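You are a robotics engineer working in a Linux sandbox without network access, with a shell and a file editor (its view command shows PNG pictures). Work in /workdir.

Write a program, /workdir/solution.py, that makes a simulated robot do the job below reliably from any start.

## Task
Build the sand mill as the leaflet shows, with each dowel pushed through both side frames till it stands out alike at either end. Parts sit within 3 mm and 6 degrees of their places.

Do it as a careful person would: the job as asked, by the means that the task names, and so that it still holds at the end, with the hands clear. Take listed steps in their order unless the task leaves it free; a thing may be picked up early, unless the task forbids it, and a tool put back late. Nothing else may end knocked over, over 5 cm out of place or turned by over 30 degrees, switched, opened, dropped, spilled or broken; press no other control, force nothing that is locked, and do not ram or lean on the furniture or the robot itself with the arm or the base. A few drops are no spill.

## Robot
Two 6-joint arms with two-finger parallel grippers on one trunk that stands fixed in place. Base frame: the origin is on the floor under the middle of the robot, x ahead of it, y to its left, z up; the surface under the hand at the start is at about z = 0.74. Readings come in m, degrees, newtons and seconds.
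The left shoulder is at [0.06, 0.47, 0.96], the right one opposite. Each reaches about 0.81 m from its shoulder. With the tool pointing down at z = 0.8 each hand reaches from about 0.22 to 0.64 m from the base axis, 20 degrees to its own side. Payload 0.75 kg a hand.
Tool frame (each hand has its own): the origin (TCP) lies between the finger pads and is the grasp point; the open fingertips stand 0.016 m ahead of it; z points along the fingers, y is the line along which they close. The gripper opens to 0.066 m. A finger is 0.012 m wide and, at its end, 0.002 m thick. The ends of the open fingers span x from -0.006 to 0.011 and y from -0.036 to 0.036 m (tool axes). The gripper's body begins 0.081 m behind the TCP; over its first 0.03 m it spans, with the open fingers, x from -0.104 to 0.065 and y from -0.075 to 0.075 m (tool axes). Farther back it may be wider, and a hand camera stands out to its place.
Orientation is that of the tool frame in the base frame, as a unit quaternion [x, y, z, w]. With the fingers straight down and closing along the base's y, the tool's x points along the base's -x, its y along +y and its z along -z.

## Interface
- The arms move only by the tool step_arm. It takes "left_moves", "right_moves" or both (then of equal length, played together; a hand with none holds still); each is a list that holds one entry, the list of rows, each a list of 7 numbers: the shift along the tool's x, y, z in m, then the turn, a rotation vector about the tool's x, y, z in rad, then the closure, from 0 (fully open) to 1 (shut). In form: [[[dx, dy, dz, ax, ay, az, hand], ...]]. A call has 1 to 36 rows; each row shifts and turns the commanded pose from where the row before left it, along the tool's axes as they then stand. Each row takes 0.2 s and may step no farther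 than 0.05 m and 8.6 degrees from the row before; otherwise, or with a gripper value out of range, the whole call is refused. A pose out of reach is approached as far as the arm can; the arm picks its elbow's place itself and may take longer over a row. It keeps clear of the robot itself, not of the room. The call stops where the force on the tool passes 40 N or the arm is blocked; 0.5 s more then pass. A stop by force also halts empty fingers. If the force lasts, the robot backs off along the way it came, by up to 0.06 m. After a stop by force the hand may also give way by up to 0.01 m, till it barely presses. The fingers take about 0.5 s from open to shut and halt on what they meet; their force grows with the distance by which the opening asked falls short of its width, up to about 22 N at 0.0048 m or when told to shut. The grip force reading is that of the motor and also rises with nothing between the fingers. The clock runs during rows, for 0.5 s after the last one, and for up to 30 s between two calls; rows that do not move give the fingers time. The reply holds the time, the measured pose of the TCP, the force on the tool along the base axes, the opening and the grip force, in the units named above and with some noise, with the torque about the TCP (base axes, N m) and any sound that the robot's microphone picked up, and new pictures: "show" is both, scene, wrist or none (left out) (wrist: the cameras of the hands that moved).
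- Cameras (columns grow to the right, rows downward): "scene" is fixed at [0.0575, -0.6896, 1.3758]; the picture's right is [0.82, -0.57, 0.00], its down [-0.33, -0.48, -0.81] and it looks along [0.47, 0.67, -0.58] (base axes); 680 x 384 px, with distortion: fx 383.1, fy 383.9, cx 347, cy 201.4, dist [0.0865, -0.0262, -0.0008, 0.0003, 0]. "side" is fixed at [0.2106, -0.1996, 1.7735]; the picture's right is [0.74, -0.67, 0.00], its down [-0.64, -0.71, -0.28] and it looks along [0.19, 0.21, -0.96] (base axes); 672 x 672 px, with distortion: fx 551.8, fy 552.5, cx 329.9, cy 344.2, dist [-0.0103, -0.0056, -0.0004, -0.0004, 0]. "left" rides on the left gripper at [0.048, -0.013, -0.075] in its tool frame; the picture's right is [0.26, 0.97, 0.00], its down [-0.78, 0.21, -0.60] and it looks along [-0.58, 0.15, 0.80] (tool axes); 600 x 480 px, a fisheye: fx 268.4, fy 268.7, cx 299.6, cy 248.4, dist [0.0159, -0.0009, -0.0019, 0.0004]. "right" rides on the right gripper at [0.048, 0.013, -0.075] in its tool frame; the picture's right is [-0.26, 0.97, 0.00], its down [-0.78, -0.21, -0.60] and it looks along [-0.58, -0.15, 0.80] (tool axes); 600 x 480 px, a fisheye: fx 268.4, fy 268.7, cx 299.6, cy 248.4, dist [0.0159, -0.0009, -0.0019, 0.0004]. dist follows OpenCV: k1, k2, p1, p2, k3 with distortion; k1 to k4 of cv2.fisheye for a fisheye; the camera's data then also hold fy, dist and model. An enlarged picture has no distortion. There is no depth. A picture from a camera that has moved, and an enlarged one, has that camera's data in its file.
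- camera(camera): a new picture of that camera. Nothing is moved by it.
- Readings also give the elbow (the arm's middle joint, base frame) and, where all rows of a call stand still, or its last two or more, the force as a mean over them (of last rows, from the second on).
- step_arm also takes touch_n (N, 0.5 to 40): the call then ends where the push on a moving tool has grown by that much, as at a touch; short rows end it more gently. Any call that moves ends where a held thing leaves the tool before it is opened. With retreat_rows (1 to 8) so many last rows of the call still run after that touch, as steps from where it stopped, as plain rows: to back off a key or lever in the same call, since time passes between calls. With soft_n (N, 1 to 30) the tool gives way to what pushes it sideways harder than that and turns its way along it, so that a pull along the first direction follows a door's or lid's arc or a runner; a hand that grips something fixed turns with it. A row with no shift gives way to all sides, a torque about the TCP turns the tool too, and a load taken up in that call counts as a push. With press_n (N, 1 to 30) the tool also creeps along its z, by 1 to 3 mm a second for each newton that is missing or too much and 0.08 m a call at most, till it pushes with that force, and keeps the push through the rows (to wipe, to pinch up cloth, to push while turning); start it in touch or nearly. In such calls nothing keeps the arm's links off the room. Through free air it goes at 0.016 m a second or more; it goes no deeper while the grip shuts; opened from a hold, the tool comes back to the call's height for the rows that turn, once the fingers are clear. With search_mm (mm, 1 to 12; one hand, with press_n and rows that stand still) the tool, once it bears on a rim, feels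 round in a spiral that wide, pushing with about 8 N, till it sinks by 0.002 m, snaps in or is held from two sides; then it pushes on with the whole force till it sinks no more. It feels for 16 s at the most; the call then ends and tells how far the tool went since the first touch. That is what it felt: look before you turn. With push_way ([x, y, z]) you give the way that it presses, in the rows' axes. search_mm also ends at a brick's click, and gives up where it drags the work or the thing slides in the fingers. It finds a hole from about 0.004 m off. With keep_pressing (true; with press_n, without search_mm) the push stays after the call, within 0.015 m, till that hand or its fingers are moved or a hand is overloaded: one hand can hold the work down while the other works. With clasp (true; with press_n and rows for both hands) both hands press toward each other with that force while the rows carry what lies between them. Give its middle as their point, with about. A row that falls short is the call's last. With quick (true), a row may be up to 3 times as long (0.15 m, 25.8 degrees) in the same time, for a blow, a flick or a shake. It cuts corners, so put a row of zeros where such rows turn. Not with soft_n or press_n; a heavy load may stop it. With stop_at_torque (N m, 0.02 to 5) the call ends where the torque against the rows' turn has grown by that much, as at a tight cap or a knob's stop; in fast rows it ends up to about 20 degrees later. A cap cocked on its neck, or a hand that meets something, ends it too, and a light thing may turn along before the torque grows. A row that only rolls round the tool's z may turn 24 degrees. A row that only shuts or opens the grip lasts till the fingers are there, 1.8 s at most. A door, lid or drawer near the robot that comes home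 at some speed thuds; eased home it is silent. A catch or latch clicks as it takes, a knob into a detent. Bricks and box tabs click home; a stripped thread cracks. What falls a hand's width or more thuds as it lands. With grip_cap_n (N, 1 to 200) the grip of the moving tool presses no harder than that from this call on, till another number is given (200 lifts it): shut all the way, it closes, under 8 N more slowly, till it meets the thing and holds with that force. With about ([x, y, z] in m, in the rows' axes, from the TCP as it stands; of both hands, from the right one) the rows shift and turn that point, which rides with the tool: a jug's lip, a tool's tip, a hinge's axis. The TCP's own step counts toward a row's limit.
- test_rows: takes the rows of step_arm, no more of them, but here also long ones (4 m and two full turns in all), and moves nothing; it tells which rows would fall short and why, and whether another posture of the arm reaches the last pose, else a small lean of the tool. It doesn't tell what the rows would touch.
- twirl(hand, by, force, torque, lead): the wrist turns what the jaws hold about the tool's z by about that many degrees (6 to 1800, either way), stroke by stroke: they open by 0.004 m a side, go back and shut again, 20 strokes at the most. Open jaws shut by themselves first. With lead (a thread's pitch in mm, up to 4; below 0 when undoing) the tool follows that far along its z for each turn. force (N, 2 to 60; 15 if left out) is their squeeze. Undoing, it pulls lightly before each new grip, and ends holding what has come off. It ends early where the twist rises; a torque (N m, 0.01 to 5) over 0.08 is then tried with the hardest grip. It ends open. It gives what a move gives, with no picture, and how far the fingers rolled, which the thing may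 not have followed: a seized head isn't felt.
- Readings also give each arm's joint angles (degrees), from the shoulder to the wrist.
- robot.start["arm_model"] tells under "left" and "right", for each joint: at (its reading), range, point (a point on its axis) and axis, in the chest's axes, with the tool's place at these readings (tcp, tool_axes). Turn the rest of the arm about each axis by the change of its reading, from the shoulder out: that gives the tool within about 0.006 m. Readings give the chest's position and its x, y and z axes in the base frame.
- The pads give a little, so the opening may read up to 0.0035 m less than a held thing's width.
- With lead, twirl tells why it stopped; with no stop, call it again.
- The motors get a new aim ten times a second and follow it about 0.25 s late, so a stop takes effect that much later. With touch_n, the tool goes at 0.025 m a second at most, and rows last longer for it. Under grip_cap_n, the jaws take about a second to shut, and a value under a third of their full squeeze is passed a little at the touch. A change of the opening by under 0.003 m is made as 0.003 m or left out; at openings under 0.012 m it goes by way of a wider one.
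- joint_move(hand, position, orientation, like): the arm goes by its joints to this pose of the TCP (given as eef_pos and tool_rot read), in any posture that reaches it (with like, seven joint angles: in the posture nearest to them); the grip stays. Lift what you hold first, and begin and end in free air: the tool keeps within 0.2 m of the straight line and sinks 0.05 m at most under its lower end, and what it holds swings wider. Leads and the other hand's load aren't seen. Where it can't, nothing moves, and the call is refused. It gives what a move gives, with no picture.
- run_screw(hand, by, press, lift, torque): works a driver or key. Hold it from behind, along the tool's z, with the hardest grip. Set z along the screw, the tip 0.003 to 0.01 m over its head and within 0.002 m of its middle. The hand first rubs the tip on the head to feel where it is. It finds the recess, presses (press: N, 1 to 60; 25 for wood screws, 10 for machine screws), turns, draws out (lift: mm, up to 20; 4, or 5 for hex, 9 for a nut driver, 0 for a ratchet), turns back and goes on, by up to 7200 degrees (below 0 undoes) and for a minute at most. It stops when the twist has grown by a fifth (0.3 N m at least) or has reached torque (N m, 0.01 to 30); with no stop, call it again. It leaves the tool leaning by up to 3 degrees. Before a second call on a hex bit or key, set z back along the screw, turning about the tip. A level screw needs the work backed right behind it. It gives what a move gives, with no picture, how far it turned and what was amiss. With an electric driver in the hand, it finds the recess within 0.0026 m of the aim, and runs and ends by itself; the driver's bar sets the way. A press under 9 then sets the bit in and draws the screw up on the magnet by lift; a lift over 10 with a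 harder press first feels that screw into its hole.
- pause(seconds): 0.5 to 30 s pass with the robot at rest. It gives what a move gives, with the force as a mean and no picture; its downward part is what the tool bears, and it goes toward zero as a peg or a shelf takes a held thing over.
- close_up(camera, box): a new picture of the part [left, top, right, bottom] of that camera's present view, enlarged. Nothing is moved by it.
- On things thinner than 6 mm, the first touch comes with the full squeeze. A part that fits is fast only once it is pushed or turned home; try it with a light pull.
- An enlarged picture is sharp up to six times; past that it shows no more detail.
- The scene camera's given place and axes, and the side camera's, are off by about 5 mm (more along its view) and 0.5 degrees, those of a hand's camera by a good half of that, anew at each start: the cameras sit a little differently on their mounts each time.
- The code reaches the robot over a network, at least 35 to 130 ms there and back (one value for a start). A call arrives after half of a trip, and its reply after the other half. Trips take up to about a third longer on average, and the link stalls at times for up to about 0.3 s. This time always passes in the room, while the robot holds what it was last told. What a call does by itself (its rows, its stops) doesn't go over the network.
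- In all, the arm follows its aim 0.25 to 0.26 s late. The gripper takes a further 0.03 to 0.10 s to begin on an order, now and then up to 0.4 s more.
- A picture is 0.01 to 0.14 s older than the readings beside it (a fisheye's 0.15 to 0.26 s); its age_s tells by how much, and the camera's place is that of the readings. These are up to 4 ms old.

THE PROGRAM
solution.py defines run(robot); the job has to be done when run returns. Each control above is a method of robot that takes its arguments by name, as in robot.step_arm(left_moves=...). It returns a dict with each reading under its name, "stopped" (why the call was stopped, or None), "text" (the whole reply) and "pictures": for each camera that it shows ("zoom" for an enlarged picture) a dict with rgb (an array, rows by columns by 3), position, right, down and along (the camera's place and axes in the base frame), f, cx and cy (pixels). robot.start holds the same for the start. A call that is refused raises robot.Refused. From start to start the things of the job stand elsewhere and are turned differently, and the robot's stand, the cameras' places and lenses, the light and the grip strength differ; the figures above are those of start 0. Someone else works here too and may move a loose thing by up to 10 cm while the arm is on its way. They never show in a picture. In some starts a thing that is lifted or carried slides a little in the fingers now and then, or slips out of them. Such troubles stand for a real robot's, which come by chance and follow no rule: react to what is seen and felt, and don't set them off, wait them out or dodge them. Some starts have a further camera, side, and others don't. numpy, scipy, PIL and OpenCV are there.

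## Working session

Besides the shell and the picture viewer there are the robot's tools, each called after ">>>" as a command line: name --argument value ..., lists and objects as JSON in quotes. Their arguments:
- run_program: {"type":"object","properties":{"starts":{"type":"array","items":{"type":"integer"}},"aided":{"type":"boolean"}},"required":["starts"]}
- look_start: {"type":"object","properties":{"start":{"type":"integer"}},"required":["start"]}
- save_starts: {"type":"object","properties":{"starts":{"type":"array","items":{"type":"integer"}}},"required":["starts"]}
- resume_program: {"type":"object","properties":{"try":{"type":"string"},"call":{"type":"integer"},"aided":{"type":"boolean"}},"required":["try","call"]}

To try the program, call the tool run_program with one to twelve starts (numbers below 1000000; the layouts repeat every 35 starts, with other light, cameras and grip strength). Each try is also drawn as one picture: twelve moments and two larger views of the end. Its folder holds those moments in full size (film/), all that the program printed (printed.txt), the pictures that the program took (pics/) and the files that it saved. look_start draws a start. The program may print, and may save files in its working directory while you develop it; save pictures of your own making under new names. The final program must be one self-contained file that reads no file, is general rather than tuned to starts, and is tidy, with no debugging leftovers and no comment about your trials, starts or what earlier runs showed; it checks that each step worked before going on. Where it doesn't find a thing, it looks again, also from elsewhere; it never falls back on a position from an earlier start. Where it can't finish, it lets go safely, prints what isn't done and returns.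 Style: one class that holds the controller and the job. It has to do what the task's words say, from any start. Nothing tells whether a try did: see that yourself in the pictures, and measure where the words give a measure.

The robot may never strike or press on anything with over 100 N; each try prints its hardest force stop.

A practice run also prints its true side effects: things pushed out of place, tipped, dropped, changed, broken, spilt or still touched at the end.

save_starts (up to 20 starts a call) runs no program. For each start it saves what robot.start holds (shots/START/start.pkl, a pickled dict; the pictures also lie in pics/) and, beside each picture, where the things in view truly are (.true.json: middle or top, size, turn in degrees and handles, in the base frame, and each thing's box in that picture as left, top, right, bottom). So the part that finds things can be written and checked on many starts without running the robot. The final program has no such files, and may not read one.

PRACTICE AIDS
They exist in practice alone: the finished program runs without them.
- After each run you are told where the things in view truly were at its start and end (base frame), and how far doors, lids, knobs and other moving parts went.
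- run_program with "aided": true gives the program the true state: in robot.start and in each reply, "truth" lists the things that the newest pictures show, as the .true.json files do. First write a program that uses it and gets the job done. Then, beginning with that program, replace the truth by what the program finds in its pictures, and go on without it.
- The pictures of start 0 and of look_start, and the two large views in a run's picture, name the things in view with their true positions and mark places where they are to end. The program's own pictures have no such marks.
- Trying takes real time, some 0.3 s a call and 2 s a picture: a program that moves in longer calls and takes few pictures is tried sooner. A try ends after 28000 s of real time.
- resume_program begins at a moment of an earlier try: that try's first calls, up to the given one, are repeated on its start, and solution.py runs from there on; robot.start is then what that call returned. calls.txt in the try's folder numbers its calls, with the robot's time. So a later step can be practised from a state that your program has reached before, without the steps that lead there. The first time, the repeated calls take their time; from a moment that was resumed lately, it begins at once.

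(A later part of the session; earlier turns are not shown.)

```bash
cd /workdir; cat src/i_job.py
```

```text
    # ------------------------------------------------------------ the job

    def across_frames(self, x, z):
        """The pose midway between the frames at a place of their outline, its y leading through both."""
        a, b = (apply(self.place(name), np.array([x, 0, z]) * MM) for name in self.frames)
        base = self.place("base")[:3, :3]
        y = unit(a - b) * np.sign((a - b) @ base[:, 1])
        ahead = unit(np.cross(y, base[:, 2]))
        return pose((a + b) / 2, np.column_stack([ahead, y, np.cross(ahead, y)]))

    def turn_costs(self, hand, goal, away):
        """The turns that leave the held part as it is, and how hard it is to set it in each."""
        name = self.held(hand)
        turns, short = symmetries(self.kind[name], 5), shift(y=-SHORT * (name in self.dowels))
        tools = self.bring(hand, goal @ turns @ short)
        cost = self.efforts(hand, tools, self.opening[hand] + 1, self.scatter(hand, tools), self.obstacles(but=[name]), away)
        if np.isinf(cost.min()):
            self.hold[hand] = None
            raise Setback(f"the {name} lies badly in the fingers")
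        order = np.argsort(cost)[:np.isfinite(cost).sum()]
        return turns[order], cost[order]

    def offset(self, name, goal, way):
        """How far the part's leading end is beside its line into the goal, and how far it has to go."""
        points = SHAPES[self.kind[name]]["points"]
        ahead = points @ goal[:3, :3].T @ way
        points = points[ahead > ahead.max() - 13 * MM]
        rest = apply(goal, points) - apply(self.place(name), points)
        return norm(rest - np.outer(rest @ way, way)).max() / MM, (rest @ way).max() / MM

    def bring(self, hand, goal):
        """The pose of the tool at which the held part is at the goal."""
        return goal @ inv(self.local[self.held(hand)])

    def jostled(self, mm=0.7, lean=0.3):
        """Allows for the mill having given way to a touch: it slides, and its frames lean in their slots."""
        self.loosen("base", spread((mm, mm, 0.05), (0.03, 0.03, 0.4 * mm)))
        together, coupled = np.zeros(len(self.cover)), self.parent["deck"] == "base"
        for name in self.kind:
            if self.parent[name] == "base" and name != "tray":
                slide = adjoint(inv(self.local[name])) @ np.r_[-Y * self.local[name][2, 3] * DEG, 0, 0, 0]
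                together[self.block[name]] = own = (LEANING if name in self.frames else slide) * lean
                self.loosen(name, spread(0.1, 0.05) * (name not in self.frames) + np.outer(own, own) * (0.02 if coupled else 0.5))
        self.cover += np.outer(together, together)

    def line_up(self, hand, goal, way, distance, mates, mouth=None):
        """Brings the held part in line with the goal, that many millimetres before it, as both cameras see it."""
        name = self.held(hand)
        for _ in range(4):
            self.line(hand, self.bring(hand, pose(-distance * MM * way) @ goal()), 0.3)
            self.loosen(name, self.slip(name, 0.5, 1))
            before = self.offset(name, goal(), way)[0]
            if not any([self.look(eye, *mates, name, at=mouth)[-1] for eye in (OTHER[hand], hand)]):
                raise Setback(f"the {name} has slipped", name)
            say('   lined up',before,self.offset(name, goal(), way))
            if self.offset(name, goal(), way)[0] < 1.5:
                return

    def advance(self, hand, goal, depth, way=-Z):
        """Moves the held part that way to the goal; False if it is stopped. Around the mouth, which lies so many
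        millimetres before the goal, it goes in small steps, and it enters only in line."""
        name, stalls, waits = self.held(hand), 0, 0
        aside, left = self.offset(name, goal(), way)
        least = left
        while left > 1.2 and stalls < 3:
            wait = depth - 1 < left < depth + 6 and aside > 1.0 and waits < 6
            step = max(0, left - 14, min(left - 3, depth + 3) if left > depth - 4 else 0)
            to_go = max(left, depth + 2) if wait else step - 2 * stalls
            self.line(hand, self.bring(hand, pose(-to_go * MM * way) @ goal()), 0.12, to_go > depth - 2 and not stalls)
            aside, left = self.offset(name, goal(), way)
            waits, stalls, least = waits + wait, 0 if wait or least - left > 1 else stalls + 1, min(least, left)
            say('   advance %.1f -> %.1f aside %.1f'%(to_go,left,aside),self.reply[hand+'_ft_force'])
        return left < 3

    def mill(self):
        """The parts that a dowel is measured against."""
        return ["base", *(name for name in (*self.frames, "deck") if name in self.fitted)]

    def aligned(self, name, goal):
        """The goal for a round part, turned about its axis as the part is."""
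        return goal @ nearest(symmetries(self.kind[name], 1), inv(goal) @ self.place(name))

    def to_go(self, dowel):
        """How many millimetres a dowel that has entered its hole is short of its place."""
        return -(inv(self.fitted[dowel]()) @ self.place(dowel))[1, 3] / MM

    def thread(self, dowel):
        """Takes in that a dowel's axis leads through the holes that it has passed."""
        for y in (-25, 25):
            hole = (inv(self.place(dowel)) @ self.fitted[dowel]() @ shift(y=y))[:3, 3]
            if abs(hole[1]) < 45 * MM:
                self.assume((adjoint(pose(-hole)) @ self.rates(dowel, "base"))[[0, 2]], hole[::2], 0.3 * MM)

    def track(self, hand):
        """Measures the held dowel and the mill, either of which may have given way."""
        name = self.held(hand)
        self.jostled(0.7, 1.2)
        self.loosen(name, self.slip(name, 0.5, 2))
        for eye in (OTHER[hand], hand):
            self.look(eye, *self.mill(), name)
        if name in self.fitted:
            self.thread(name)

    def enter(self, hand, goal):
        """Brings the held dowel's tip into the hole of the nearer frame."""
        name, way = self.held(hand), goal()[:3, 1]
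        self.limit_grip(hand, LIGHT_GRIP)
        for _ in range(5):
            self.line_up(hand, goal, way, 81, self.mill(), apply(goal(), -0.028 * Y))
            self.advance(hand, lambda: goal() @ shift(y=-70.5), 5.5, way)
            self.track(hand)
            aside, left = self.offset(name, goal(), way)
            say('   ENTERED',aside,left)
            if aside < 2.5 and left < 73.5:
                self.fitted[name] = goal
                return
        raise Setback(f"the {name} doesn't find its hole")

    def centre(self, hand, goal):
        """Holds a wheel in line with the holes, its hub close behind the nearer frame: leaning with the push, that
        frame would clamp the dowel. It is held a little high, since the frames lift easily."""
        wheel, way = self.held(hand), goal()[:3, 1]
        self.loosen(wheel, self.slip(wheel, 0.2, 1))
        self.look(hand, *self.mill(), wheel)
        along = (self.place("base") - goal())[:3, 3] @ way - HUB_REACH * MM
        place = pose(along * way + 0.5 * MM * Z) @ self.aligned(wheel, goal())
        for tolerance in np.arange(0.6, 1.2, 0.05):
            off = np.abs((place - self.place(wheel))[:3, 3] @ self.place("base")[:3, :3] * [1, 0.7, 1]).max()
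            if off < tolerance * MM and self.resting[hand] is not None:
                break
            self.line(hand, self.bring(hand, place), 0.12, wheel not in self.fitted, True)
        say('   centred',round(tolerance,2),mmdeg(inv(self.place("base"))@self.place(wheel)@inv(place)@pose(place[:3,3],self.place("base")[:3,:3]))[3:],(self.place(wheel)-place)[:3,3]@self.place("base")[:3,:3]/MM)

    def regrip(self, hand, way):
        """Takes a new hold of a wheel that hangs on its dowel, so that it lies as the dowel wants it."""
        wheel = self.held(hand)
        pushed = (self.place(wheel) - self.place("base"))[:3, 3] @ way + HUB_REACH * MM
        if pushed > 0.8 * MM:
            self.line(hand, pose(-pushed * way) @ self.place(hand), 0.12, False)
        self.set_opening(hand, self.opening[hand] + 4)
        self.set_opening(hand, 0, 6)
        self.loosen(wheel, self.slip(wheel, 1.5, 3))
        say('   regripped',pushed/MM,self.opening[hand])

    def leading(self, hand):
        """Gives the tool's pose, turned as it is now, for a place of the held dowel's rear end."""
        name = self.held(hand)
        turn = pose(turn=(inv(self.fitted[name]()) @ self.place(hand))[:3, :3])
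        return lambda to_go, x=0, z=0: (self.fitted[name]() @ shift(x, -40 - to_go, z) @ turn
                                        @ pose(-apply(self.local[name], -0.04 * Y)))

    def depth(self, dowel, frame):
        """How many millimetres a dowel's tip has come into the nearer (0) or the farther (1) frame."""
        goal = self.fitted[dowel]()
        middles = sorted((inv(goal) @ self.place(name) @ shift(z=(inv(self.place(name)) @ goal)[2, 3] / MM))[1, 3] for name in self.frames)
        return 51 - self.to_go(dowel) - middles[frame] / MM

    def circle(self, hand, lead, start, end, radius):
        """Leads the held dowel's rear end once round its axis, going from one depth to another."""
        share = np.linspace(0, 1, 9)[1:]
        self.play(hand, lead(start + (end - start) * share, radius * np.sin(7 * share), radius * np.cos(7 * share)))

    def feed(self, hand, depth):
        """Pushes the held dowel on, a little at a time, till its tip is so many millimetres deep in the far frame. The
        hand only leads its rear end. Where it gets no farther, it backs off and aims anew, and then circles as it goes."""
        name, other, lead = self.held(hand), OTHER[hand], self.leading(hand)
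        goal, wheel = self.fitted[name], self.held(other)

        def left():
            return depth - self.depth(name, 1)

        def progress():
            return (self.place(name) - self.place("base"))[:3, 3] @ goal()[:3, 1] / MM

        stalls, start = 0, progress()
        farthest = start
        while left() > (2.5 if stalls else 1):
            if stalls >= len(CIRCLES):
                raise Setback(f"the {name} doesn't go through")
            if stalls in (3, 6):
                self.circle(hand, lead, self.to_go(name), self.to_go(name) + 2.5, 4)
            if stalls:
                self.line(hand, lead(self.to_go(name) + 2.5 * (stalls not in (3, 6))), 0.12, False)
                self.track(hand)
            waiting = self.to_go(name)
            for _ in range(6 if stalls or farthest == start else 0):
                if norm((lead(self.to_go(name)) - self.place(hand))[:3, 3]) > 0.7 * MM:
                    self.line(hand, lead(waiting), 0.12, False)
            if wheel and stalls % 2 and waiting < 58:
                self.regrip(other, goal()[:3, 1])
            elif wheel and (stalls or waiting > 66):
                self.centre(other, lambda: goal() @ about(1, 60 * stalls) @ shift(0.7 * (stalls > 2)))
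            for _ in range(3):
                before = self.to_go(name)
                if CIRCLES[stalls]:
                    self.circle(hand, lead, before, before - 4, CIRCLES[stalls])
                else:
                    self.line(hand, lead(before - min(3.5, left() + 1.5)), 0.12, False)
                say('   feed r%.1f'%CIRCLES[stalls],mmdeg(inv(goal())@self.place(name)@shift(y=-40))+[0,40,0,0,0,0],self.reply[hand+'_ft_force'],self.reply[OTHER[hand]+'_ft_force'])
                if left() < 0 or self.to_go(name) > before - 1.8:
                    break
            self.track(hand)
            say('   FED',stalls,'left %.1f'%left(),mmdeg(inv(goal())@self.place(name))[[0,1,2,3,5]],wheel and np.round((self.place(wheel)-goal())[:3,3]@self.place("base")[:3,:3]/MM,1),np.round([self.lean(f) for f in self.frames],1),mmdeg(self.place('base'))[[0,1,5]])
            stalls, farthest = 0 if progress() > farthest + 1.5 else stalls + 1, max(farthest, progress())
            if wheel and self.to_go(name) < 64:
                self.fitted[wheel] = goal

    def pull_out(self, hand):
        """Draws the held dowel back out of the nearer frame, and works it loose where it sticks. Its rear end is held
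        low, since the frame leans after it."""
        name, lead, stalls = self.held(hand), self.leading(hand), 0
        self.limit_grip(hand, LIGHT_GRIP)

        def low(to_go, x=0, z=0):
            return shift(z=-3) @ lead(to_go, x, z)

        while self.depth(name, 0) > -3 and stalls < 7:
            before, start = self.depth(name, 0), self.to_go(name)
            if stalls % 2:
                self.circle(hand, low, start, start + 4, 2 + stalls / 2)
            self.line(hand, low(start + 5), 0.12, False)
            self.track(hand)
            stalls += self.depth(name, 0) > before - 2
            say('   pulled',stalls,self.to_go(name),self.depth(name,0),mmdeg(self.place('base'))[[0,1,5]])
        self.limit_grip(hand, 200)
        if self.depth(name, 0) < 0:
            del self.fitted[name]
            self.fitted.pop(self.held(OTHER[hand]), None)

    def seat(self, name, target, depth, mates, parent, force=4):
        """Sets a part straight down into its place, which it enters by that many millimetres."""
        away = (depth + 20) * MM * Z
        self.empty_hands(but=name)
        hand = self.fetch(name, self.worth(name, target()[None], away))
        turn = self.turn_costs(hand, target(), away)[0][0]
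        tools = self.bring(hand, shift(z=[0, depth + 20]) @ target() @ turn)
        self.clear_for(hand, tools, None)
        self.go(hand, self.joints(hand, tools[1]))
        self.check_hold(hand)
        self.watch(OTHER[hand], apply(target(), SHAPES[self.kind[name]]["points"].mean(0) / 2), [name, *mates],
                   hand_shapes(hand, tools[0], self.opening[hand] + SLACK))
        if self.look(OTHER[hand], *mates, name, close=True)[0] is False:
            raise Setback(f"the {mates[0]} isn't where it was", mates[0])
        for _ in range(3):
            self.line_up(hand, lambda: target() @ turn, -Z, depth + 6, mates)
            if self.advance(hand, lambda: target() @ turn, depth):
                self.press(hand, -force * Z)
            self.jostled()
            self.loosen(name, self.slip(name, 2, 1.5))
            for eye in (hand, OTHER[hand]):
                self.look(eye, *mates, name)
            if self.offset(name, target() @ turn, -Z)[1] < 3:
                break
            self.line(hand, shift(z=8) @ self.place(hand), 0.15, False)
        else:
            self.hold[hand] = None
            raise Setback(f"the {name} didn't go in")
        self.let_go(hand, parent, steady=target() @ turn if name in self.frames else None)
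        self.fitted[name] = target
        self.jostled(0.7, 1.5)
        self.look(OTHER[hand], *mates, name, close=True)
        self.check_seat(name)
        if name in self.frames:
            lean = exp(-self.lean(name) * LEANING)
            self.add(name, "base", inv(self.place("base")) @ target() @ lean, spread(0.15, 0.08) + np.outer(LEANING, LEANING))
< truncated lines 268-303 >
...)
        roll_costs = roll_costs + 0.3 * np.abs(pushing - self.q[pusher]).max(1)
        best = (np.inf,)
        for turn, cost in zip(*self.turn_costs(holder, target, 0.06 * Z)):
            shapes = [s for tool in self.bring(holder, shift(z=[0, 40]) @ target @ turn) for s in hand_shapes(holder, tool, 52)]
            total = cost + roll_costs + 3 * np.maximum(1 - self.gaps(pusher, pushing, boxes_of(shapes), 11) / 0.04, 0) ** 2
            if total.min() < best[0]:
                best = (total.min(), turn, rolls[total.argmin()])
        return best[1:]

    def axle(self, dowel, hole, wheel):
        """Holds a wheel between the frames and pushes a dowel through all three."""
        def target():
            return self.across_frames(*HOLES[hole])

        holder, pusher = self.holder, OTHER[self.holder]
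        if (self.held(holder), self.hold.get(holder), self.held(pusher), self.hold.get(pusher)) != (wheel, 0, dowel, 0):
            self.take_up(dowel, wheel, target)
        turn, roll = self.pair(target())
        way = (target() @ roll)[:3, 1]

        def goal():
            return target() @ roll

        def waiting():
            return pose(-MM * way) @ target() @ turn

        self.go(pusher, self.joints(pusher, self.bring(pusher, goal() @ shift(y=-110))))
        self.check_hold(pusher)
        self.go(holder, self.joints(holder, self.bring(holder, self.across_frames(0, 165) @ turn)))
        self.check_hold(holder)
        self.look(holder, *self.mill())
        if abs(self.worst_lean()) > 2:
            raise Setback("the frames lean")
        self.line_up(holder, waiting, -Z, 62, self.mill())
        self.advance(holder, lambda: shift(z=26) @ waiting(), 14)
        self.line(pusher, self.bring(pusher, goal() @ shift(y=-88)), 0.3)
        self.loosen(wheel, self.slip(wheel, 1, 2))
        for eye in (pusher, holder):
            self.look(eye, *self.mill(), wheel, at=self.place(wheel)[:3, 3])
        if not self.advance(holder, waiting, 40):
            raise Setback(f"the {wheel} wheel didn't go in")
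        self.limit_grip(holder, LIGHT_GRIP)
        self.centre(holder, goal)
        self.enter(pusher, goal)
        self.push_home(pusher)
        self.settle()

    def sweep(self, hand, way, length):
        """The room that a hand needs to go on that way for so many millimetres."""
        return [shape for share in (0.5, 1)
                for shape in hand_shapes(hand, pose(share * length * MM * way) @ self.place(hand), 24)]

    def push_home(self, hand):
        """Pushes a dowel up to the far frame and through it, and the rest of the way with the fingertips.
        A wheel is held till the dowel lies in both frames: let go sooner, it would cock and clamp the dowel."""
        name, other = self.held(hand), OTHER[hand]
        wheel, goal = self.held(other), self.fitted[name]
        if wheel:
            self.feed(hand, 5)
            self.let_go(other, "base", 110)
            self.limit_grip(other, 200)
            self.brace(other, goal()[:3, 1], name, self.sweep(hand, goal()[:3, 1], 30))
            self.track(hand)
        self.feed(hand, -4)
        self.feed(hand, 7)
        status(self)
        self.let_go(hand, "base", 25)
        self.limit_grip(hand, 200)
        self.jostled(0.7, 1)
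        self.loosen(name, spread((0.3, 1.5, 0.3), 0.5))
        self.nudge(name, [hand], braced=True)

    def resume(self, dowel):
        """Takes hold again of a dowel that is only part of the way in, and pushes it home."""
        target, left = self.fitted[dowel], abs(self.to_go(dowel))
        turns = symmetries("dowel", 5)
        turns = turns[turns[:, 1, 1] * self.to_go(dowel) > 0]
        way, tools = (target() @ turns[0])[:3, 1], target() @ turns @ PUSHING
        costs = {hand: self.efforts(hand, tools, 10, 0, self.obstacles(but=[dowel]), left * MM * way) for hand in HANDS}
        hand = min(HANDS, key=lambda h: costs[h].min())
        if np.isinf(costs[hand].min()):
            raise Setback(f"the end of the {dowel} is out of reach")
        roll = turns[costs[hand].argmin()]
        turn = nearest(symmetries("dowel", 5), inv(self.place(dowel)) @ target() @ roll)
        self.grip(hand, dowel, 0, turn @ HOLDS["dowel"]["tool"][0])
        self.fitted[dowel] = lambda: target() @ roll
        self.limit_grip(hand, LIGHT_GRIP)
        self.line(hand, self.bring(hand, self.aligned(dowel, target() @ roll @ shift(y=-left))), 0.12, False)
        wheel = dict(zip(self.dowels, WHEELS)).get(dowel)
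        if wheel is None:
            self.brace(OTHER[hand], way, dowel, self.sweep(hand, way, left))
        elif wheel in self.fitted:
            self.catch(OTHER[hand], wheel, target(), self.sweep(hand, way, left - SHORT))
        else:
            self.pull_out(hand)
            raise Setback(f"the {dowel} has missed its wheel")
        self.track(hand)
        self.push_home(hand)

    def catch(self, hand, wheel, target, keep_clear):
        """Takes hold again of a wheel that hangs on its dowel."""
        self.add(wheel, "base", inv(self.place("base")) @ self.aligned(wheel, target), spread((1, 2, 1), (2, 15, 2)))
        grasps = symmetries(wheel, 5) @ HOLDS[wheel]["tool"][0]
        tools, boxes = self.place(wheel) @ grasps, self.obstacles(but=[wheel], more=keep_clear)
        costs = self.efforts(hand, tools, 38, self.scatter(hand, tools), boxes, 0.06 * Z)
        if np.isinf(costs.min()):
            raise Setback(f"the {wheel} wheel is hard to get at")
        tool = tools[costs.argmin()]
        above = self.joints(hand, tool @ shift(z=-np.arange(110, 59, -10)))
        self.set_opening(hand, FULL_OPENING)
        self.go(hand, above[np.isfinite(strain(above)).argmax()], False)
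        self.look(hand, *self.mill(), wheel, at=target[:3, 3])
        self.grip(hand, wheel, 0, nearest(grasps, inv(self.place(wheel)) @ tool))
        self.limit_grip(hand, LIGHT_GRIP)

    def lean(self, frame):
        return (inv(self.place("base")) @ self.place(frame))[1, 2] / DEG

    def worst_lean(self):
        return max(map(self.lean, self.frames), key=abs) if {*NAMES["frame"]} <= {*self.fitted} else 0

    def worst_dowel(self):
        """How many millimetres the dowel is off its place that is the farthest off, and its name."""
        return max(((abs(self.to_go(name)), name) for name in self.dowels if name in self.fitted), default=(0, None))

    def vagueness(self, name):
        """How far, in millimetres, a fitted part's ends may be from where they are thought to be in the mill."""
        kind = self.kind[name]
        scale = np.repeat([1, norm(SHAPES[kind]["points"]).max()], 3)
        if HOLDS[kind]["axis"] is not None:
            scale[3 + HOLDS[kind]["axis"]] = 0
        return np.sqrt((np.diag(self.doubt(name, "base")) * scale ** 2).max()) / MM

    def examine(self, *names):
        """Measures fitted parts against the base, from new places as long as one of them is in doubt."""
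        for hand in HANDS:
            self.look(hand, "base", *names)
        for hand in HANDS * 2 + (None,):
            for name in {*names} & {*self.dowels}:
                self.thread(name)
            vague = [name for name in names if self.vagueness(name) > 0.8]
            say('   vague',[(n,round(self.vagueness(n),2)) for n in names])
            if not vague:
                return
            if hand is None:
                raise Setback(f"the {vague[0]} isn't where it was put", vague[0])
            self.watch(hand, apply(self.place(vague[0]), SHAPES[self.kind[vague[0]]]["points"]).mean(0), ["base", *vague])
            self.look(hand, "base", *names, close=True)

    def brace_plan(self, hand, way, watched=None, keep_clear=()):
        """The cost, the tool's pose on the base, and the opening with which a hand would brace the mill."""
        base = self.place("base")
        tools, openings, cost = BRACES["deck" in self.fitted]
        tools = about(2, 180 * (way @ base[:3, 1] < 0)) @ tools
        beside = self.beside(way) @ base @ tools
        cost = self.efforts(hand, beside, openings - SLACK, cost, self.obstacles(more=keep_clear), 0 * Z)
        cost += 0.3 * np.nan_to_num(np.abs(self.joints(hand, beside) - self.q[hand]).max(1))
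        for k in np.flatnonzero(np.isfinite(cost)) if watched else ():
            gap = self.gaps(hand, self.joints(hand, beside[k]), boxes_of(keep_clear), openings[k])
            cost[k] += 4 * max(1 - gap / 0.04, 0) ** 2 - 0.4 * self.insight(hand, beside[k], watched)
        return cost.min(), tools[cost.argmin()], openings[cost.argmin()]

    def beside(self, way):
        """The shift that takes bracing fingers clear of frames which lean that way."""
        lean = max(self.lean(name) * np.sign(way @ self.place("base")[:3, 1]) for name in self.frames)
        return pose((5 * MM + 0.16 * DEG * (lean if "deck" in self.fitted else max(lean, 0))) * way)

    def brace(self, hand, way, watched=None, keep_clear=(), beyond=0):
        """Stands the frames upright and holds them against a push that way: leaning, they would clamp a dowel.
        Frames that a dowel keeps splayed come parallel if they are pushed some millimetres beyond, to their stops."""
        cost, tool, opening = self.brace_plan(hand, way, watched, keep_clear)
        if np.isinf(cost):
            raise Setback(f"the {hand} hand can't steady the frames")
        if not watched:
            self.clear_for(hand, self.place("base") @ tool @ shift(z=[0, -45]), opening)
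        self.set_opening(hand, opening)
        self.go(hand, self.joints(hand, self.beside(way) @ self.place("base") @ tool @ shift(z=-45)), not watched)
        self.look(hand, *self.mill())
        for back in (18, 0):
            self.line(hand, self.beside(way) @ self.place("base") @ tool @ shift(z=-back), 0.3)
        if beyond:
            self.line(hand, pose(-beyond * MM * way) @ self.place("base") @ tool, 0.1, False)
        self.line(hand, self.place("base") @ tool, 0.1, False)
        self.stand_firm(hand, self.place("base") @ tool)
        self.jostled(0.4, 2.5)
        for name in self.frames:
            change = self.lean(name) + beyond / 2.6 * np.sign(way @ self.place("base")[:3, 1])
            if change * way @ self.place("base")[:3, 1] > 0:
                self.assume(self.rates(name, "base")[3:4], [change * DEG], DEG)
        self.look(hand, *self.mill())
        say('   braced',mmdeg(inv(self.place("base") @ tool)@self.place(hand)),'lean',[round(self.lean(f),1) for f in self.frames])

    def unbrace(self, hand, way):
        self.line(hand, pose(4 * MM * way) @ self.place(hand) @ shift(z=-3), 0.15)
        self.draw_back(hand, 45)
        self.jostled(0.3, 1.5)

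    def nudge(self, dowel, hands=HANDS, braced=False):
        """Pushes a dowel by its end, with shut fingertips, till it stands out alike. Gripped, it would bind."""
        target, sign = self.fitted[dowel], np.sign(self.to_go(dowel))
        way, turns = sign * target()[:3, 1], symmetries("dowel", 5)
        tips = (turns[turns[:, 1, 1] * sign > 0, None] @ FINGERTIPS).reshape(-1, 4, 4)

        def tool(to_go, tip):
            return pose(-to_go * MM * way) @ target() @ tip

        def left():
            return sign * self.to_go(dowel)

        costs = {hand: self.efforts(hand, tool(0, tips), -SLACK, 0, self.obstacles(but=[dowel]), (left() + 15) * MM * way)
                 + np.nan_to_num(np.abs(self.joints(hand, tool(0, tips)) - self.q[hand]).max(1)) * (4 if braced else 0.3)
                 for hand in hands}
        hand = min(hands, key=lambda h: costs[h].min())
        if np.isinf(costs[hand].min()):
            raise Setback(f"the end of the {dowel} is out of reach")
        tip, mates = tips[costs[hand].argmin()], ["base", *self.frames, dowel]
        self.set_opening(hand, 0)
        self.go(hand, self.joints(hand, tool(left() + 15, tip)), not braced)
        if not braced:
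            self.brace(OTHER[hand], way, dowel, self.sweep(hand, way, left() + 15))
        for eye in (OTHER[hand], hand):
            self.look(eye, *mates, at=apply(self.place(dowel), np.zeros(3)) if eye != hand else None)
        self.trim(hand, tool(left() + 4, tip), 1.0)
        for _ in range(10):
            say('   nudge left',left(),mmdeg(inv(tool(left(),tip))@self.place(hand)),'lean',[round(self.lean(f),1) for f in self.frames],self.reply[hand+'_ft_force'])
            if left() < 0.7:
                break
            self.line(hand, tool(max(left() - 8, 0.25 * left() - 0.5), tip), 0.1, False)
            pushed = max((self.place(hand) - tool(left(), tip))[:3, 3] @ way, 0)
            self.local[dowel] = inv(self.place("base")) @ pose(pushed * way) @ self.place(dowel)
            self.jostled(0.4, 0.7)
            self.loosen(dowel, spread((0.2, 1, 0.2), 0.2))
            for eye in (OTHER[hand], hand):
                self.look(eye, *mates)
        self.line(hand, tool(20, tip), 0.3)
        self.unbrace(OTHER[hand], way)

    def settle(self):
        """Sees to it that the frames stand upright and the dowels stand out alike."""
        for attempt in range(10):
            self.examine(*(name for name in self.fitted if name in (*self.frames, *self.dowels, "deck")))
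            status(self)
            off, dowel = self.worst_dowel()
            if off > 23:
                self.resume(dowel)
            elif abs(self.worst_lean()) > 1.3:
                way = np.sign(self.worst_lean()) * self.place("base")[:3, 1]
                hand = min(HANDS, key=lambda h: self.brace_plan(h, way)[0])
                splayed = dowel and np.ptp([self.lean(name) for name in self.frames]) > 1.5 and attempt % 3 == 1
                self.brace(hand, way, beyond=8 if splayed and "deck" not in self.fitted else 0)
                self.unbrace(hand, way)
            elif off > 1.7:
                self.nudge(dowel)
            else:
                return
        raise Setback("the mill doesn't come straight")

    def pin(self, dowel, hole):
        """Pushes a dowel through the tabs above the deck."""
        def target():
            return self.across_frames(*HOLES[hole])

        self.empty_hands(but=dowel)
        self.clear_site()
        _, hand, way, _ = self.push_plan(self.place("base"), hole, HANDS, self.obstacles(but=[dowel]))
        if hand is None:
            raise Setback(f"there is no room to push the {dowel} in")
        self.fetch(dowel, self.first_hold(dowel, target(), 0.1 * way, [hand]))
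        rolls, costs = self.turn_costs(hand, target(), 0.1 * way)
        roll = rolls[np.argmin(costs + 10 * ((target() @ rolls)[:, :3, 1] @ way < 0))]
        tools = self.bring(hand, target() @ roll @ shift(y=[0, -50, -100]))
        self.clear_for(hand, tools, None)
        self.go(hand, self.joints(hand, tools[2]))
        self.check_hold(hand)
        way = (target() @ roll)[:3, 1]
        self.brace(OTHER[hand], way, "deck", self.sweep(hand, way, 100))
        self.enter(hand, lambda: target() @ roll)
        self.push_home(hand)
        self.settle()
```

```bash
cd /workdir; sed -n 266,305p src/i_job.py; cat dev/log.sh; for s in 61 62 66 67; do echo "== $s"; grep -n -E "ENTERED|FED|SETBACK|pulled" runs/042_start$s/log.txt | head -32 | cut -c1-170; done
```

```text
            self.add(name, "base", inv(self.place("base")) @ target() @ lean, spread(0.15, 0.08) + np.outer(LEANING, LEANING))
        self.settle()

    def check_seat(self, *names):
        self.examine(*names)
        for name in names:
            off = inv(self.fitted[name]()) @ self.place(name)
            if norm(off[:3, 3]) > 2.8 * MM or off[2, 2] < np.cos(5 * DEG):
                del self.fitted[name]
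                raise Setback(f"the {name} doesn't sit in its place")

    def first_hold(self, name, target, away, hands):
        value = self.worth(name, target @ shift(y=[-SHORT, SHORT] if name in self.dowels else [0]), away, hands)
        return {hand: np.where(np.arange(len(value[hand])) == 0, value[hand], np.inf) for hand in HANDS}

    def take_up(self, dowel, wheel, target):
        """Gets a dowel ready beside the mill, and then a wheel into the other hand."""
        holder, pusher, along = self.holder, OTHER[self.holder], 0.1 * target()[:3, 1]
        self.empty_hands(but=dowel)
        if self.parent[dowel] not in HANDS:
            self.review()
        self.clear_site()
        if not self.at_hand(wheel, holder):
            self.put_aside(wheel, holder)
        self.fetch(dowel, self.first_hold(dowel, target(), along, [pusher]))
        roll = self.turn_costs(pusher, target(), along)[0][0]
        self.go(pusher, self.joints(pusher, self.bring(pusher, target() @ roll @ shift(y=-110))))
        self.check_hold(pusher)
        self.fetch(wheel, self.first_hold(wheel, target(), 0.06 * Z, [holder]))
        if not self.held(pusher):
            raise Setback(f"the {wheel} wheel is hard to get at")

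    def pair(self, target):
        """The turns for the held wheel and the held dowel at which the two hands have the most room."""
        holder, pusher = self.holder, OTHER[self.holder]
        rolls, roll_costs = self.turn_costs(pusher, target, 0.1 * target[:3, 1])
        pushing = self.joints(pusher, self.bring(pusher, target @ rolls @ shift(y=-20)))
        roll_costs = roll_costs + 0.3 * np.abs(pushing - self.q[pusher]).max(1)
        best = (np.inf,)
        for turn, cost in zip(*self.turn_costs(holder, target, 0.06 * Z)):
#!/bin/bash
# log.sh RUN[:START] from_call to_call [grep]
d=$(python3 -c "import sys;sys.path.insert(0,'/workdir/dev');from mont import rundir;print(rundir('$1'))")
grep -v "joints allow" $d/log.txt | awk -v a=${2:-0} -v b=${3:-99999} '{if(substr($1,1,1)=="["){n=substr($1,2)+0}; if(n>=a&&n<=b)print}' | sed -E 's/^\[([0-9]+) [0-9]+s\]/\1/; s/  */ /g; s/\[ /[/g; s/-?0\.([] ])/0\1/g; s/: True//; s/ sur / s/; s/ n / n/; s/ sh / /' | grep -E "${4:-.}" | grep -vE "^[0-9]+ go " | sed 's/np.float64//g; s/\(\.[0-9][0-9]\)[0-9]*/\1/g' | grep -vE '^ ' | cut -c1-${W:-150}
== 61
303:[39 94s] SETBACK ("the yellow didn't stay where it was put", 'yellow') ['assemble', 'g', 'g', 'place_base', 'g', 'clear_site', 'g', 'put_aside', 'g', 'move']
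812:[342 546s]    ENTERED 1.7024998263919229 70.48340800415494
831:[348 550s]    FED 0 left 40.6 [  0.8 -61.7   0.1   0.2   1.2] [-0.2 -1.   0.9] [-0. -0.] [295.6 -61.7 164.9]
843:[353 554s]    FED 0 left 32.9 [  0.8 -54.3   0.1   0.2   1.7] [-0.3 -1.4  1. ] [ 0.7 -0. ] [295.7 -61.7 164.9]
853:[356 556s]    FED 0 left 31.5 [  0.5 -52.9  -0.    0.2   1.3] [-0.2 -1.4  1. ] [ 0.7 -0. ] [295.7 -61.8 164.9]
873:[364 562s]    FED 1 left 34.8 [  0.4 -54.5  -0.9   1.    1.1] [-0.3  1.8  1.5] [-2.6 -0. ] [295.8 -61.6 164.9]
896:[374 572s]    FED 2 left 34.1 [  0.1 -55.2  -1.    1.3   0.6] [-0.2 -0.9  0.1] [0.2 0.1] [296.1 -61.7 164.8]
918:[389 588s]    FED 3 left 33.5 [  0.9 -54.2  -0.7   1.3   2. ] [ 0.9 -1.5  1.1] [0.6 1. ] [295.8 -61.6 164.9]
945:[406 609s]    FED 4 left 33.6 [  0.3 -54.   -0.9   1.    1.2] [ 0.2 -0.3  1. ] [0.3 1.4] [295.7 -61.6 164.9]
966:[419 624s]    FED 5 left 33.3 [  0.3 -54.2  -1.1   1.5   1. ] [ 0.7 -0.1  0.1] [1.  1.3] [295.8 -61.6 164.8]
993:[445 660s]    FED 6 left 33.6 [  0.3 -54.7  -0.7   1.2   0.7] [-0.4 -0.6 -0.8] [0.1 0.1] [296.4 -61.8 164.7]
1012:[453 668s]    FED 7 left 34.1 [  0.4 -55.2  -1.1   1.5   1.2] [-1.5 -0.8 -0.9] [0.2 0. ] [296.7 -61.7 164.7]
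1038:[473 693s]    FED 8 left 35.2 [  0.5 -56.2  -1.    1.    1.1] [-0.1 -1.7 -0.1] [-0. -0.] [296.5 -61.7 164.7]
1040:[473 693s] SETBACK ("the dowel 4 doesn't go through",) ['assemble', 'g', 'g', 'axle', 'g', 'push_home', 'feed']
1058:[482 702s]    pulled 1 56.64945713491212 19.790821210814766 [296.3 -61.7 164.8]
1068:[486 706s]    pulled 2 57.06190942385652 19.754755961822237 [295.9 -61.5 164.9]
1077:[489 708s]    pulled 3 57.00103745331686 19.892109262456202 [296.  -61.4 165. ]
1087:[493 712s]    pulled 4 57.213139169377165 19.33392213477783 [295.9 -61.2 165. ]
1096:[496 715s]    pulled 5 57.03403952898574 19.59486501243346 [295.9 -61.2 165. ]
1105:[500 719s]    pulled 6 57.284108232994434 19.327607879429344 [295.7 -61.1 165. ]
1114:[503 721s]    pulled 7 57.17631503605087 19.49944788581843 [296.  -60.8 165.1]
1167:[531 770s] SETBACK ("the dowel 4 isn't where it was", 'dowel 4') ['g', 'g', 'recover', 'g', 'settle', 'g', 'resume', 'g', 'grip']
1321:[598 874s]    FED 0 left 33.6 [ -0.3 -54.7  -0.5   1.3   0.2] [ 1.   0.8 -1.1] [0.3 0. ] [295.9 -61.8 164.7]
1340:[609 884s]    FED 1 left 33.0 [ -0.4 -53.9  -0.1   0.3  -0.2] [ 1.   1.6 -1.4] [0.4 0.6] [296.  -61.9 164.7]
1366:[619 895s]    FED 2 left 35.0 [ -0.4 -54.9  -0.2   0.5   0.1] [-0.3  0.1 -0.4] [-1.9  0.1] [296.3 -61.6 164.6]
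1386:[629 905s]    FED 3 left 33.1 [ -0.4 -54.4  -0.4   0.7   0.2] [-1.4  0.6 -0.6] [0.8 0.2] [296.  -61.4 164.6]
1413:[646 927s]    FED 4 left 33.4 [ -0.3 -54.2  -0.5   0.6   0.6] [-0.6 -1.1  0.3] [-0.   0.3] [296.3 -61.4 164.5]
1433:[654 934s]    FED 5 left 34.8 [ -0.4 -55.1  -0.5   0.9   0.5] [-1.  -1.9  0.3] [-1.   0.2] [296.4 -61.2 164.5]
1460:[674 959s]    FED 6 left 34.8 [ -0.1 -55.7  -0.7   0.9   1.2] [-0.4 -0.8 -0.4] [-0.3  0. ] [295.6 -61.4 164.6]
1481:[688 973s]    FED 7 left 36.8 [ -0.2 -56.8  -1.2   1.8   1.5] [-0.9 -1.9  0.1] [-1.8  0.1] [296.1 -61.4 164.5]
1507:[703 989s]    FED 8 left 35.9 [ -0.2 -56.8  -1.    1.5   1.3] [-0.4 -1.5 -0.3] [0.  0.2] [296.2 -61.1 164.5]
1509:[703 989s] SETBACK ("the dowel 4 doesn't go through",) ['g', 'g', 'recover', 'g', 'settle', 'g', 'resume', 'g', 'push_home', 'feed']
== 62
295:[30 87s] SETBACK ("the base isn't where it was", 'base') ['assemble', 'g', 'g', 'place_base', 'g', 'move', 'g', 'fetch', 'g', 'pick', 'g', 'grip']
764:[321 514s]    ENTERED 0.3518883442491378 71.66716013100317
781:[335 531s]    FED 0 left 48.5 [ -0.7 -70.   -0.8   0.8  -0.7] [-0.7  0.6 -0.1] [-1.   0.1] [323.5 -30.8  -0.2]
799:[342 538s]    FED 0 left 43.6 [ -1.4 -64.7  -0.4   0.5  -2. ] [-0.   0.9  1.3] [-0.1  0.1] [323.4 -30.8  -0.1]
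809:[345 539s]    FED 0 left 43.2 [ -1.1 -64.3  -0.3   0.5  -1.7] [-0.   0.8  1.4] [-0.2  0.1] [323.7 -31.   -0.1]
834:[360 552s]    FED 1 left 43.6 [ -1.4 -64.7  -0.3   0.6  -2.1] [0.3 1.4 1.1] [-0.1  0.1] [323.5 -30.8  -0.1]
857:[377 571s]    FED 2 left 44.0 [ -1.5 -65.2  -0.7   0.4  -2. ] [-0.6  1.7 -0.1] [-0.3  0.1] [323.1 -30.5  -0. ]
880:[387 579s]    FED 3 left 42.6 [ -1.7 -63.9  -0.2   0.1  -2.2] [-0.3  1.4 -0.7] [-0.4  0.1] [323.6 -30.7  -0.1]
906:[403 598s]    FED 4 left 38.7 [ -1.6 -59.7  -0.2   0.4  -2.7] [0.5 1.6 1. ] [0.3 0.3] [323.8 -30.7  -0.2]
916:[406 600s]    FED 0 left 38.5 [ -1.2 -59.7   0.1   0.3  -2. ] [0.7 1.5 0.9] [-0.   0.3] [324.  -30.8  -0.2]
941:[421 614s]    FED 1 left 37.8 [ -1.1 -59.   -0.1   0.3  -1.5] [0.3 0.7 0.1] [-0.   0.2] [323.7 -30.8  -0.1]
966:[428 618s]    FED 2 left 38.8 [ -1.  -59.7   0.3   0.   -1.5] [0.5 1.5 0.3] [0.3 0.1] [323.6 -30.8  -0.1]
992:[439 629s]    FED 3 left 37.7 [ -0.8 -58.5   0.2  -0.3  -1. ] [ 0.2 -0.1 -0.1] [0.5 0.1] [323.1 -30.6  -0. ]
1016:[447 635s]    FED 4 left 37.7 [ -1.3 -59.    0.8  -0.9  -1.9] [ 0.2  0.5 -0. ] [-0.4  0.1] [323.8 -30.7  -0.1]
1041:[458 647s]    FED 5 left 37.8 [ -2.3 -59.    0.3  -0.   -3.6] [0.3 0.8 0.4] [-0.2  0.1] [324.5 -30.8  -0.2]
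1066:[472 660s]    FED 6 left 39.0 [ -1.9 -59.7   0.1   0.3  -3. ] [0.2 1.5 0.6] [0.9 0.3] [324.2 -31.1  -0.3]
1091:[489 679s]    FED 7 left 38.4 [ -1.9 -59.5   0.1   0.1  -3. ] [0.1 1.1 0.5] [0.2 0.2] [323.8 -30.9  -0.1]
1116:[502 690s]    FED 8 left 38.9 [ -2.1 -60.   -0.1   0.4  -3.2] [0.1 1.5 0.6] [0.2 0.2] [323.8 -30.9  -0.1]
1118:[502 690s] SETBACK ("the dowel 1 doesn't go through",) ['assemble', 'g', 'g', 'axle', 'g', 'push_home', 'feed']
1136:[511 698s]    pulled 1 60.25459310128046 15.967508428342594 [323.3 -30.8  -0. ]
1147:[515 702s]    pulled 2 60.78599131737231 16.02076016778408 [323.2 -30.5   0.1]
1156:[518 704s]    pulled 3 60.83098650346905 16.146819165796906 [323.1 -30.5   0.1]
1165:[522 708s]    pulled 4 61.016259716117155 15.962963015974996 [323.1 -30.3   0.2]
1174:[525 710s]    pulled 5 61.07544946641499 16.014698924804417 [322.8 -30.    0.3]
1185:[529 714s]    pulled 6 61.11384142190543 15.945587559087311 [321.8 -29.9   0.4]
1195:[532 716s]    pulled 7 61.47038319068063 15.986091007220814 [321.6 -29.9   0.4]
1292:[592 796s]    FED 0 left 37.8 [ -0.1 -57.4  -1.1   1.7  -0.8] [-0.3 -1.9 -0.4] [ 0.  -2.8] [323.7 -31.2  -0. ]
1313:[607 810s]    FED 1 left 36.3 [ -0.4 -57.   -0.8   0.8  -1. ] [-0.3 -2.2 -1.6] [-0.4 -1.2] [323.8 -31.1  -0. ]
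1339:[627 838s]    FED 2 left 36.9 [ -0.2 -57.5  -0.7   1.2  -0.2] [ 1.7 -0.8 -0.2] [-0.1 -1.1] [324.7 -30.9  -0.2]
1364:[653 872s]    FED 3 left 36.7 [  0.3 -58.1  -0.5   1.4   0.5] [ 1.  -0.5 -0.2] [-0.4  0.1] [324.8 -31.   -0.2]
1393:[673 896s]    FED 4 left 37.0 [  0.4 -58.1  -1.3   2.7  -0.4] [ 1.1 -0.5  0.2] [0.2 0.2] [325.1 -30.9  -0.3]
1421:[695 925s]    FED 5 left 35.1 [ -1.1 -56.1  -1.1   2.   -1.2] [ 1.5 -2.3  1.1] [0.3 0.2] [325.6 -30.3  -0.3]
== 66
633:[277 485s] SETBACK ('the arm stopped in row 16 (right hand): the held thing left the tool; the commanded pose is now the measured one',) ['assemble', 'g', 'g', 'axle'
900:[421 713s]    ENTERED 2.522166645822263 75.0011387290869
937:[436 726s]    ENTERED 0.7688942238332526 71.24831695940469
955:[445 736s]    FED 0 left 41.4 [ -0.1 -62.4   0.3  -0.4  -0.3] [-0.1 -1.9  0.4] [0. 0.] [430.6 135.6   0.1]
967:[450 741s]    FED 0 left 34.3 [ -0.4 -55.3   0.3  -0.6  -0.7] [-0.1 -2.   0.4] [0.  0.1] [430.6 135.5   0.1]
979:[455 745s]    FED 0 left 27.8 [ -0.3 -48.8   0.1  -0.4  -0.4] [-0.  -1.9  0.4] [0.  0.1] [430.6 135.5   0.1]
991:[460 749s]    FED 0 left 19.6 [ -0.1 -40.5   0.1  -0.6  -0.2] [-0.  -2.   0.4] [0. 0.] [430.6 135.4   0.1]
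1003:[465 754s]    FED 0 left 9.9 [ -0.1 -30.8   0.1  -0.7  -0.4] [-0.  -2.   0.4] [-0.  0.] [430.7 135.4   0.1]
1015:[470 759s]    FED 0 left 3.1 [ -0.  -23.5  -0.3  -1.3  -1.1] [-0.  -2.5  0.4] [1.1 0.1] [430.7 135.3   0.1]
1026:[474 762s]    FED 0 left 2.7 [  0.  -22.   -0.1  -1.2  -1.1] [ 0.1 -3.6  0.4] [3.3 0.1] [430.6 135.3   0.1]
1036:[477 764s]    FED 0 left 2.0 [ -0.  -21.1  -0.2  -1.2  -1.3] [ 0.2 -3.6  0.3] [3.7 0.1] [430.7 135.4   0.1]
1068:[494 782s]    FED 0 left -1.3 [ -0.1 -17.4  -0.3   0.2   0.2] None [ 0.4 -0.1] [430.9 135.8   0.1]
1177:[545 849s] SETBACK ('the arm stopped in row 7 (right hand): the held thing left the tool; the commanded pose is now the measured one',) ['assemble', 'g', 'g', 'axle'
1472:[705 1097s]    ENTERED 0.05671376938422042 72.11918930816314
1489:[710 1100s]    FED 0 left 45.6 [  0.7 -66.6  -1.    1.4   0.6] [ 0.4 -1.4  1. ] [0.1 0.2] [430.1 136.6   0.1]
1504:[714 1102s]    FED 0 left 44.6 [  0.9 -65.9  -0.4   0.7   0.7] [ 0.7 -1.3  0.8] [0.3 0.7] [430.3 136.6   0.2]
1529:[728 1116s]    FED 1 left 44.5 [  1.  -65.5  -0.1   0.3   0.9] [ 0.5 -1.7  0.4] [0.3 0.3] [430.5 136.3   0.3]
1556:[737 1125s]    FED 2 left 42.0 [  1.1 -62.5  -0.5   0.9   0.8] [ 0.2 -1.9  0.5] [ 0.4 -0.2] [430.8 136.6   0.3]
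1567:[740 1128s]    FED 0 left 41.7 [  1.2 -62.3  -0.9   1.4   1.1] [ 0.3 -1.9  0.3] [0.7 0.2] [431.1 136.4   0.3]
1593:[759 1150s]    FED 1 left 41.3 [  1.  -61.9  -0.6   1.    0.8] [-0.4 -1.7 -0.2] [ 0.3 -0.1] [430.8 136.5   0.2]
1625:[785 1187s]    FED 2 left 42.3 [  1.1 -61.9  -1.3   2.    1.1] [-0.6 -1.4  0.4] [ 1.2 -0.4] [430.4 136.4   0.1]
1655:[810 1221s]    FED 3 left 42.2 [  1.2 -62.   -1.    1.5   1.3] [-0.1 -1.   1. ] [ 1.2 -0.2] [430.6 136.4   0.1]
1684:[835 1255s]    FED 4 left 42.6 [  1.  -62.2  -1.1   1.7   0.8] [ 0.1 -1.5  0.1] [ 0.6 -1. ] [430.2 136.2   0. ]
1712:[860 1290s]    FED 5 left 42.5 [  0.5 -61.7  -1.2   2.1   1. ] [-0.8 -1.2  1. ] [ 0.2 -1.8] [429.5 136.2  -0.2]
1742:[887 1333s]    FED 6 left 44.1 [  1.  -62.2  -0.8   1.3   0.7] [-0.1 -0.6 -0.4] [ 1.2 -2. ] [429.6 136.   -0.1]
1769:[912 1368s]    FED 7 left 43.7 [  1.  -62.2  -1.4   2.3   0.8] [-0.6 -0.7 -0.1] [ 0.2 -2.6] [429.2 136.1  -0.2]
1795:[937 1402s]    FED 8 left 43.1 [  0.8 -62.   -1.3   2.    0.8] [-1.  -0.3 -0.1] [ 0.4 -2. ] [428.9 135.9  -0.2]
1797:[937 1402s] SETBACK ("the dowel 3 doesn't go through",) ['assemble', 'g', 'g', 'axle', 'g', 'push_home', 'feed']
1815:[947 1412s]    pulled 1 62.45105964068861 15.87101945635144 [427.9 135.8  -0.6]
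1826:[951 1416s]    pulled 2 64.25798946771546 14.107734113124895 [428.3 135.7  -0.7]
1835:[954 1419s]    pulled 3 64.76544275190393 13.497135195579922 [428.  135.4  -0.7]
1845:[958 1424s]    pulled 4 64.82990683663479 13.460000524156015 [428.1 135.2  -0.6]
== 67
617:[259 409s]    ENTERED 0.3979948778648784 71.92889114259918
636:[272 426s]    FED 0 left 41.7 [  0.7 -63.1   0.2   0.1   0.8] [-0.1  1.4  0.5] [-0.9 -0. ] [406.5 -64.1 -18.2]
648:[277 430s]    FED 0 left 35.1 [  0.6 -56.1   0.1   0.1   1.1] [0.2 1.  0.6] [0.1 0.1] [406.3 -64.  -18.1]
658:[280 432s]    FED 0 left 33.8 [  0.3 -55.2   0.   -0.    0.4] [0.  1.5 0.7] [-0.8  0. ] [406.5 -64.1 -18.2]
678:[289 439s]    FED 1 left 33.7 [ -0.1 -54.2   0.2  -0.2  -0.5] [1.3 1.  1.2] [ 1. -0.] [406.3 -64.  -18.2]
702:[304 458s]    FED 2 left 33.7 [  1.2 -53.2  -1.    0.9   2.9] [ 0.9 -0.8 -0.7] [ 2.9 -0.1] [406.6 -64.  -18.2]
723:[317 472s]    FED 3 left 34.7 [  0.7 -54.3  -0.3   0.1   1.4] [ 0.5 -0.2 -0.3] [ 2.8 -0.1] [406.4 -63.9 -18.2]
748:[330 486s]    FED 4 left 34.2 [  1.2 -55.1  -0.6   0.6   2.5] [0.5 0.8 0.9] [ 0.3 -0. ] [406.5 -64.  -18.2]
769:[344 501s]    FED 5 left 34.3 [  1.1 -55.6  -0.2   0.2   1.9] [0.7 1.  1.9] [-0.3  0. ] [406.6 -64.1 -18.2]
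794:[355 511s]    FED 6 left 34.2 [  0.9 -55.3  -0.3   0.3   1.8] [0.6 1.1 0.4] [0.1 0. ] [406.1 -63.9 -18.1]
813:[367 523s]    FED 7 left 33.3 [  0.6 -54.5   0.    0.1   0.9] [ 0.6 -0.5  2. ] [0. 0.] [406.1 -63.9 -18.1]
838:[380 538s]    FED 8 left 33.7 [  1.  -54.9  -0.2   0.3   1.7] [1.2 0.9 0.2] [0.1 0.1] [406.  -63.8 -18.1]
840:[380 538s] SETBACK ("the dowel 4 doesn't go through",) ['assemble', 'g', 'g', 'axle', 'g', 'push_home', 'feed']
858:[389 547s]    pulled 1 55.214529798307154 21.020283521512244 [405.6 -63.7 -18. ]
868:[393 551s]    pulled 2 55.79024147273502 20.462578118263856 [405.3 -63.6 -17.9]
877:[396 553s]    pulled 3 55.99515967769669 20.363754203479548 [405.4 -63.6 -17.9]
887:[400 558s]    pulled 4 56.202179626395456 20.113300672215956 [405.2 -63.6 -17.9]
896:[403 560s]    pulled 5 56.18816231669517 20.13460837397282 [405.1 -63.5 -17.9]
905:[407 565s]    pulled 6 56.577208574374495 19.479652704085208 [404.9 -63.2 -17.9]
914:[410 567s]    pulled 7 56.57516811177797 19.482914036240405 [405.  -63.2 -17.9]
1006:[467 643s]    FED 0 left 33.0 [ -0.3 -53.6  -0.2   0.4  -0.5] [-1.  -2.5 -0.9] [-0.3 -1.3] [405.3 -64.  -18. ]
1028:[477 652s]    FED 1 left 33.4 [ -0.6 -55.   -0.1   0.4  -0.4] [ 0.2 -0.8 -1.2] [-0.2  0.6] [405.4 -64.1 -18. ]
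1057:[495 678s]    FED 2 left 33.9 [  0.7 -55.   -1.4   1.5   2.6] [0.  0.3 1. ] [ 0.2 -0. ] [406.1 -64.  -18.1]
1078:[511 696s]    FED 3 left 33.9 [  0.3 -55.3  -1.1   1.2   1.6] [0.8 0.2 1.4] [-0.3  0.1] [405.7 -64.  -18. ]
1102:[527 713s]    FED 4 left 34.5 [  0.2 -55.7  -1.2   1.3   2.2] [1.4 0.8 0.8] [0.1 0.1] [405.9 -64.1 -18.1]
1123:[540 727s]    FED 5 left 35.1 [  0.7 -56.3  -0.2  -0.2   0.9] [1.9 1.  0.6] [ 0.1 -0. ] [405.7 -63.8 -18. ]
1146:[555 743s]    FED 6 left 34.9 [  0.6 -56.1  -0.7   0.1   1.4] [ 0.2  0.9 -0.1] [0.1 0.1] [405.2 -63.7 -17.9]
1165:[566 753s]    FED 7 left 34.7 [  0.2 -56.1  -0.7   0.2   1.4] [1.4 0.2 0.9] [-0.2  0.2] [405.5 -63.8 -18. ]
1189:[584 775s]    FED 8 left 34.5 [  0.1 -55.8  -0.9   0.8   1.7] [0.6 0.7 0.1] [0.1 0.2] [405.2 -63.9 -18.1]
1191:[584 775s] SETBACK ("the dowel 4 doesn't go through",) ['g', 'g', 'recover', 'g', 'settle', 'g', 'resume', 'g', 'push_home', 'feed']
1209:[593 783s]    pulled 1 55.97718097121906 20.20632248275305 [404.8 -63.7 -18. ]
1219:[597 788s]    pulled 2 56.46807732151304 19.743232886762364 [404.8 -63.4 -18. ]
```

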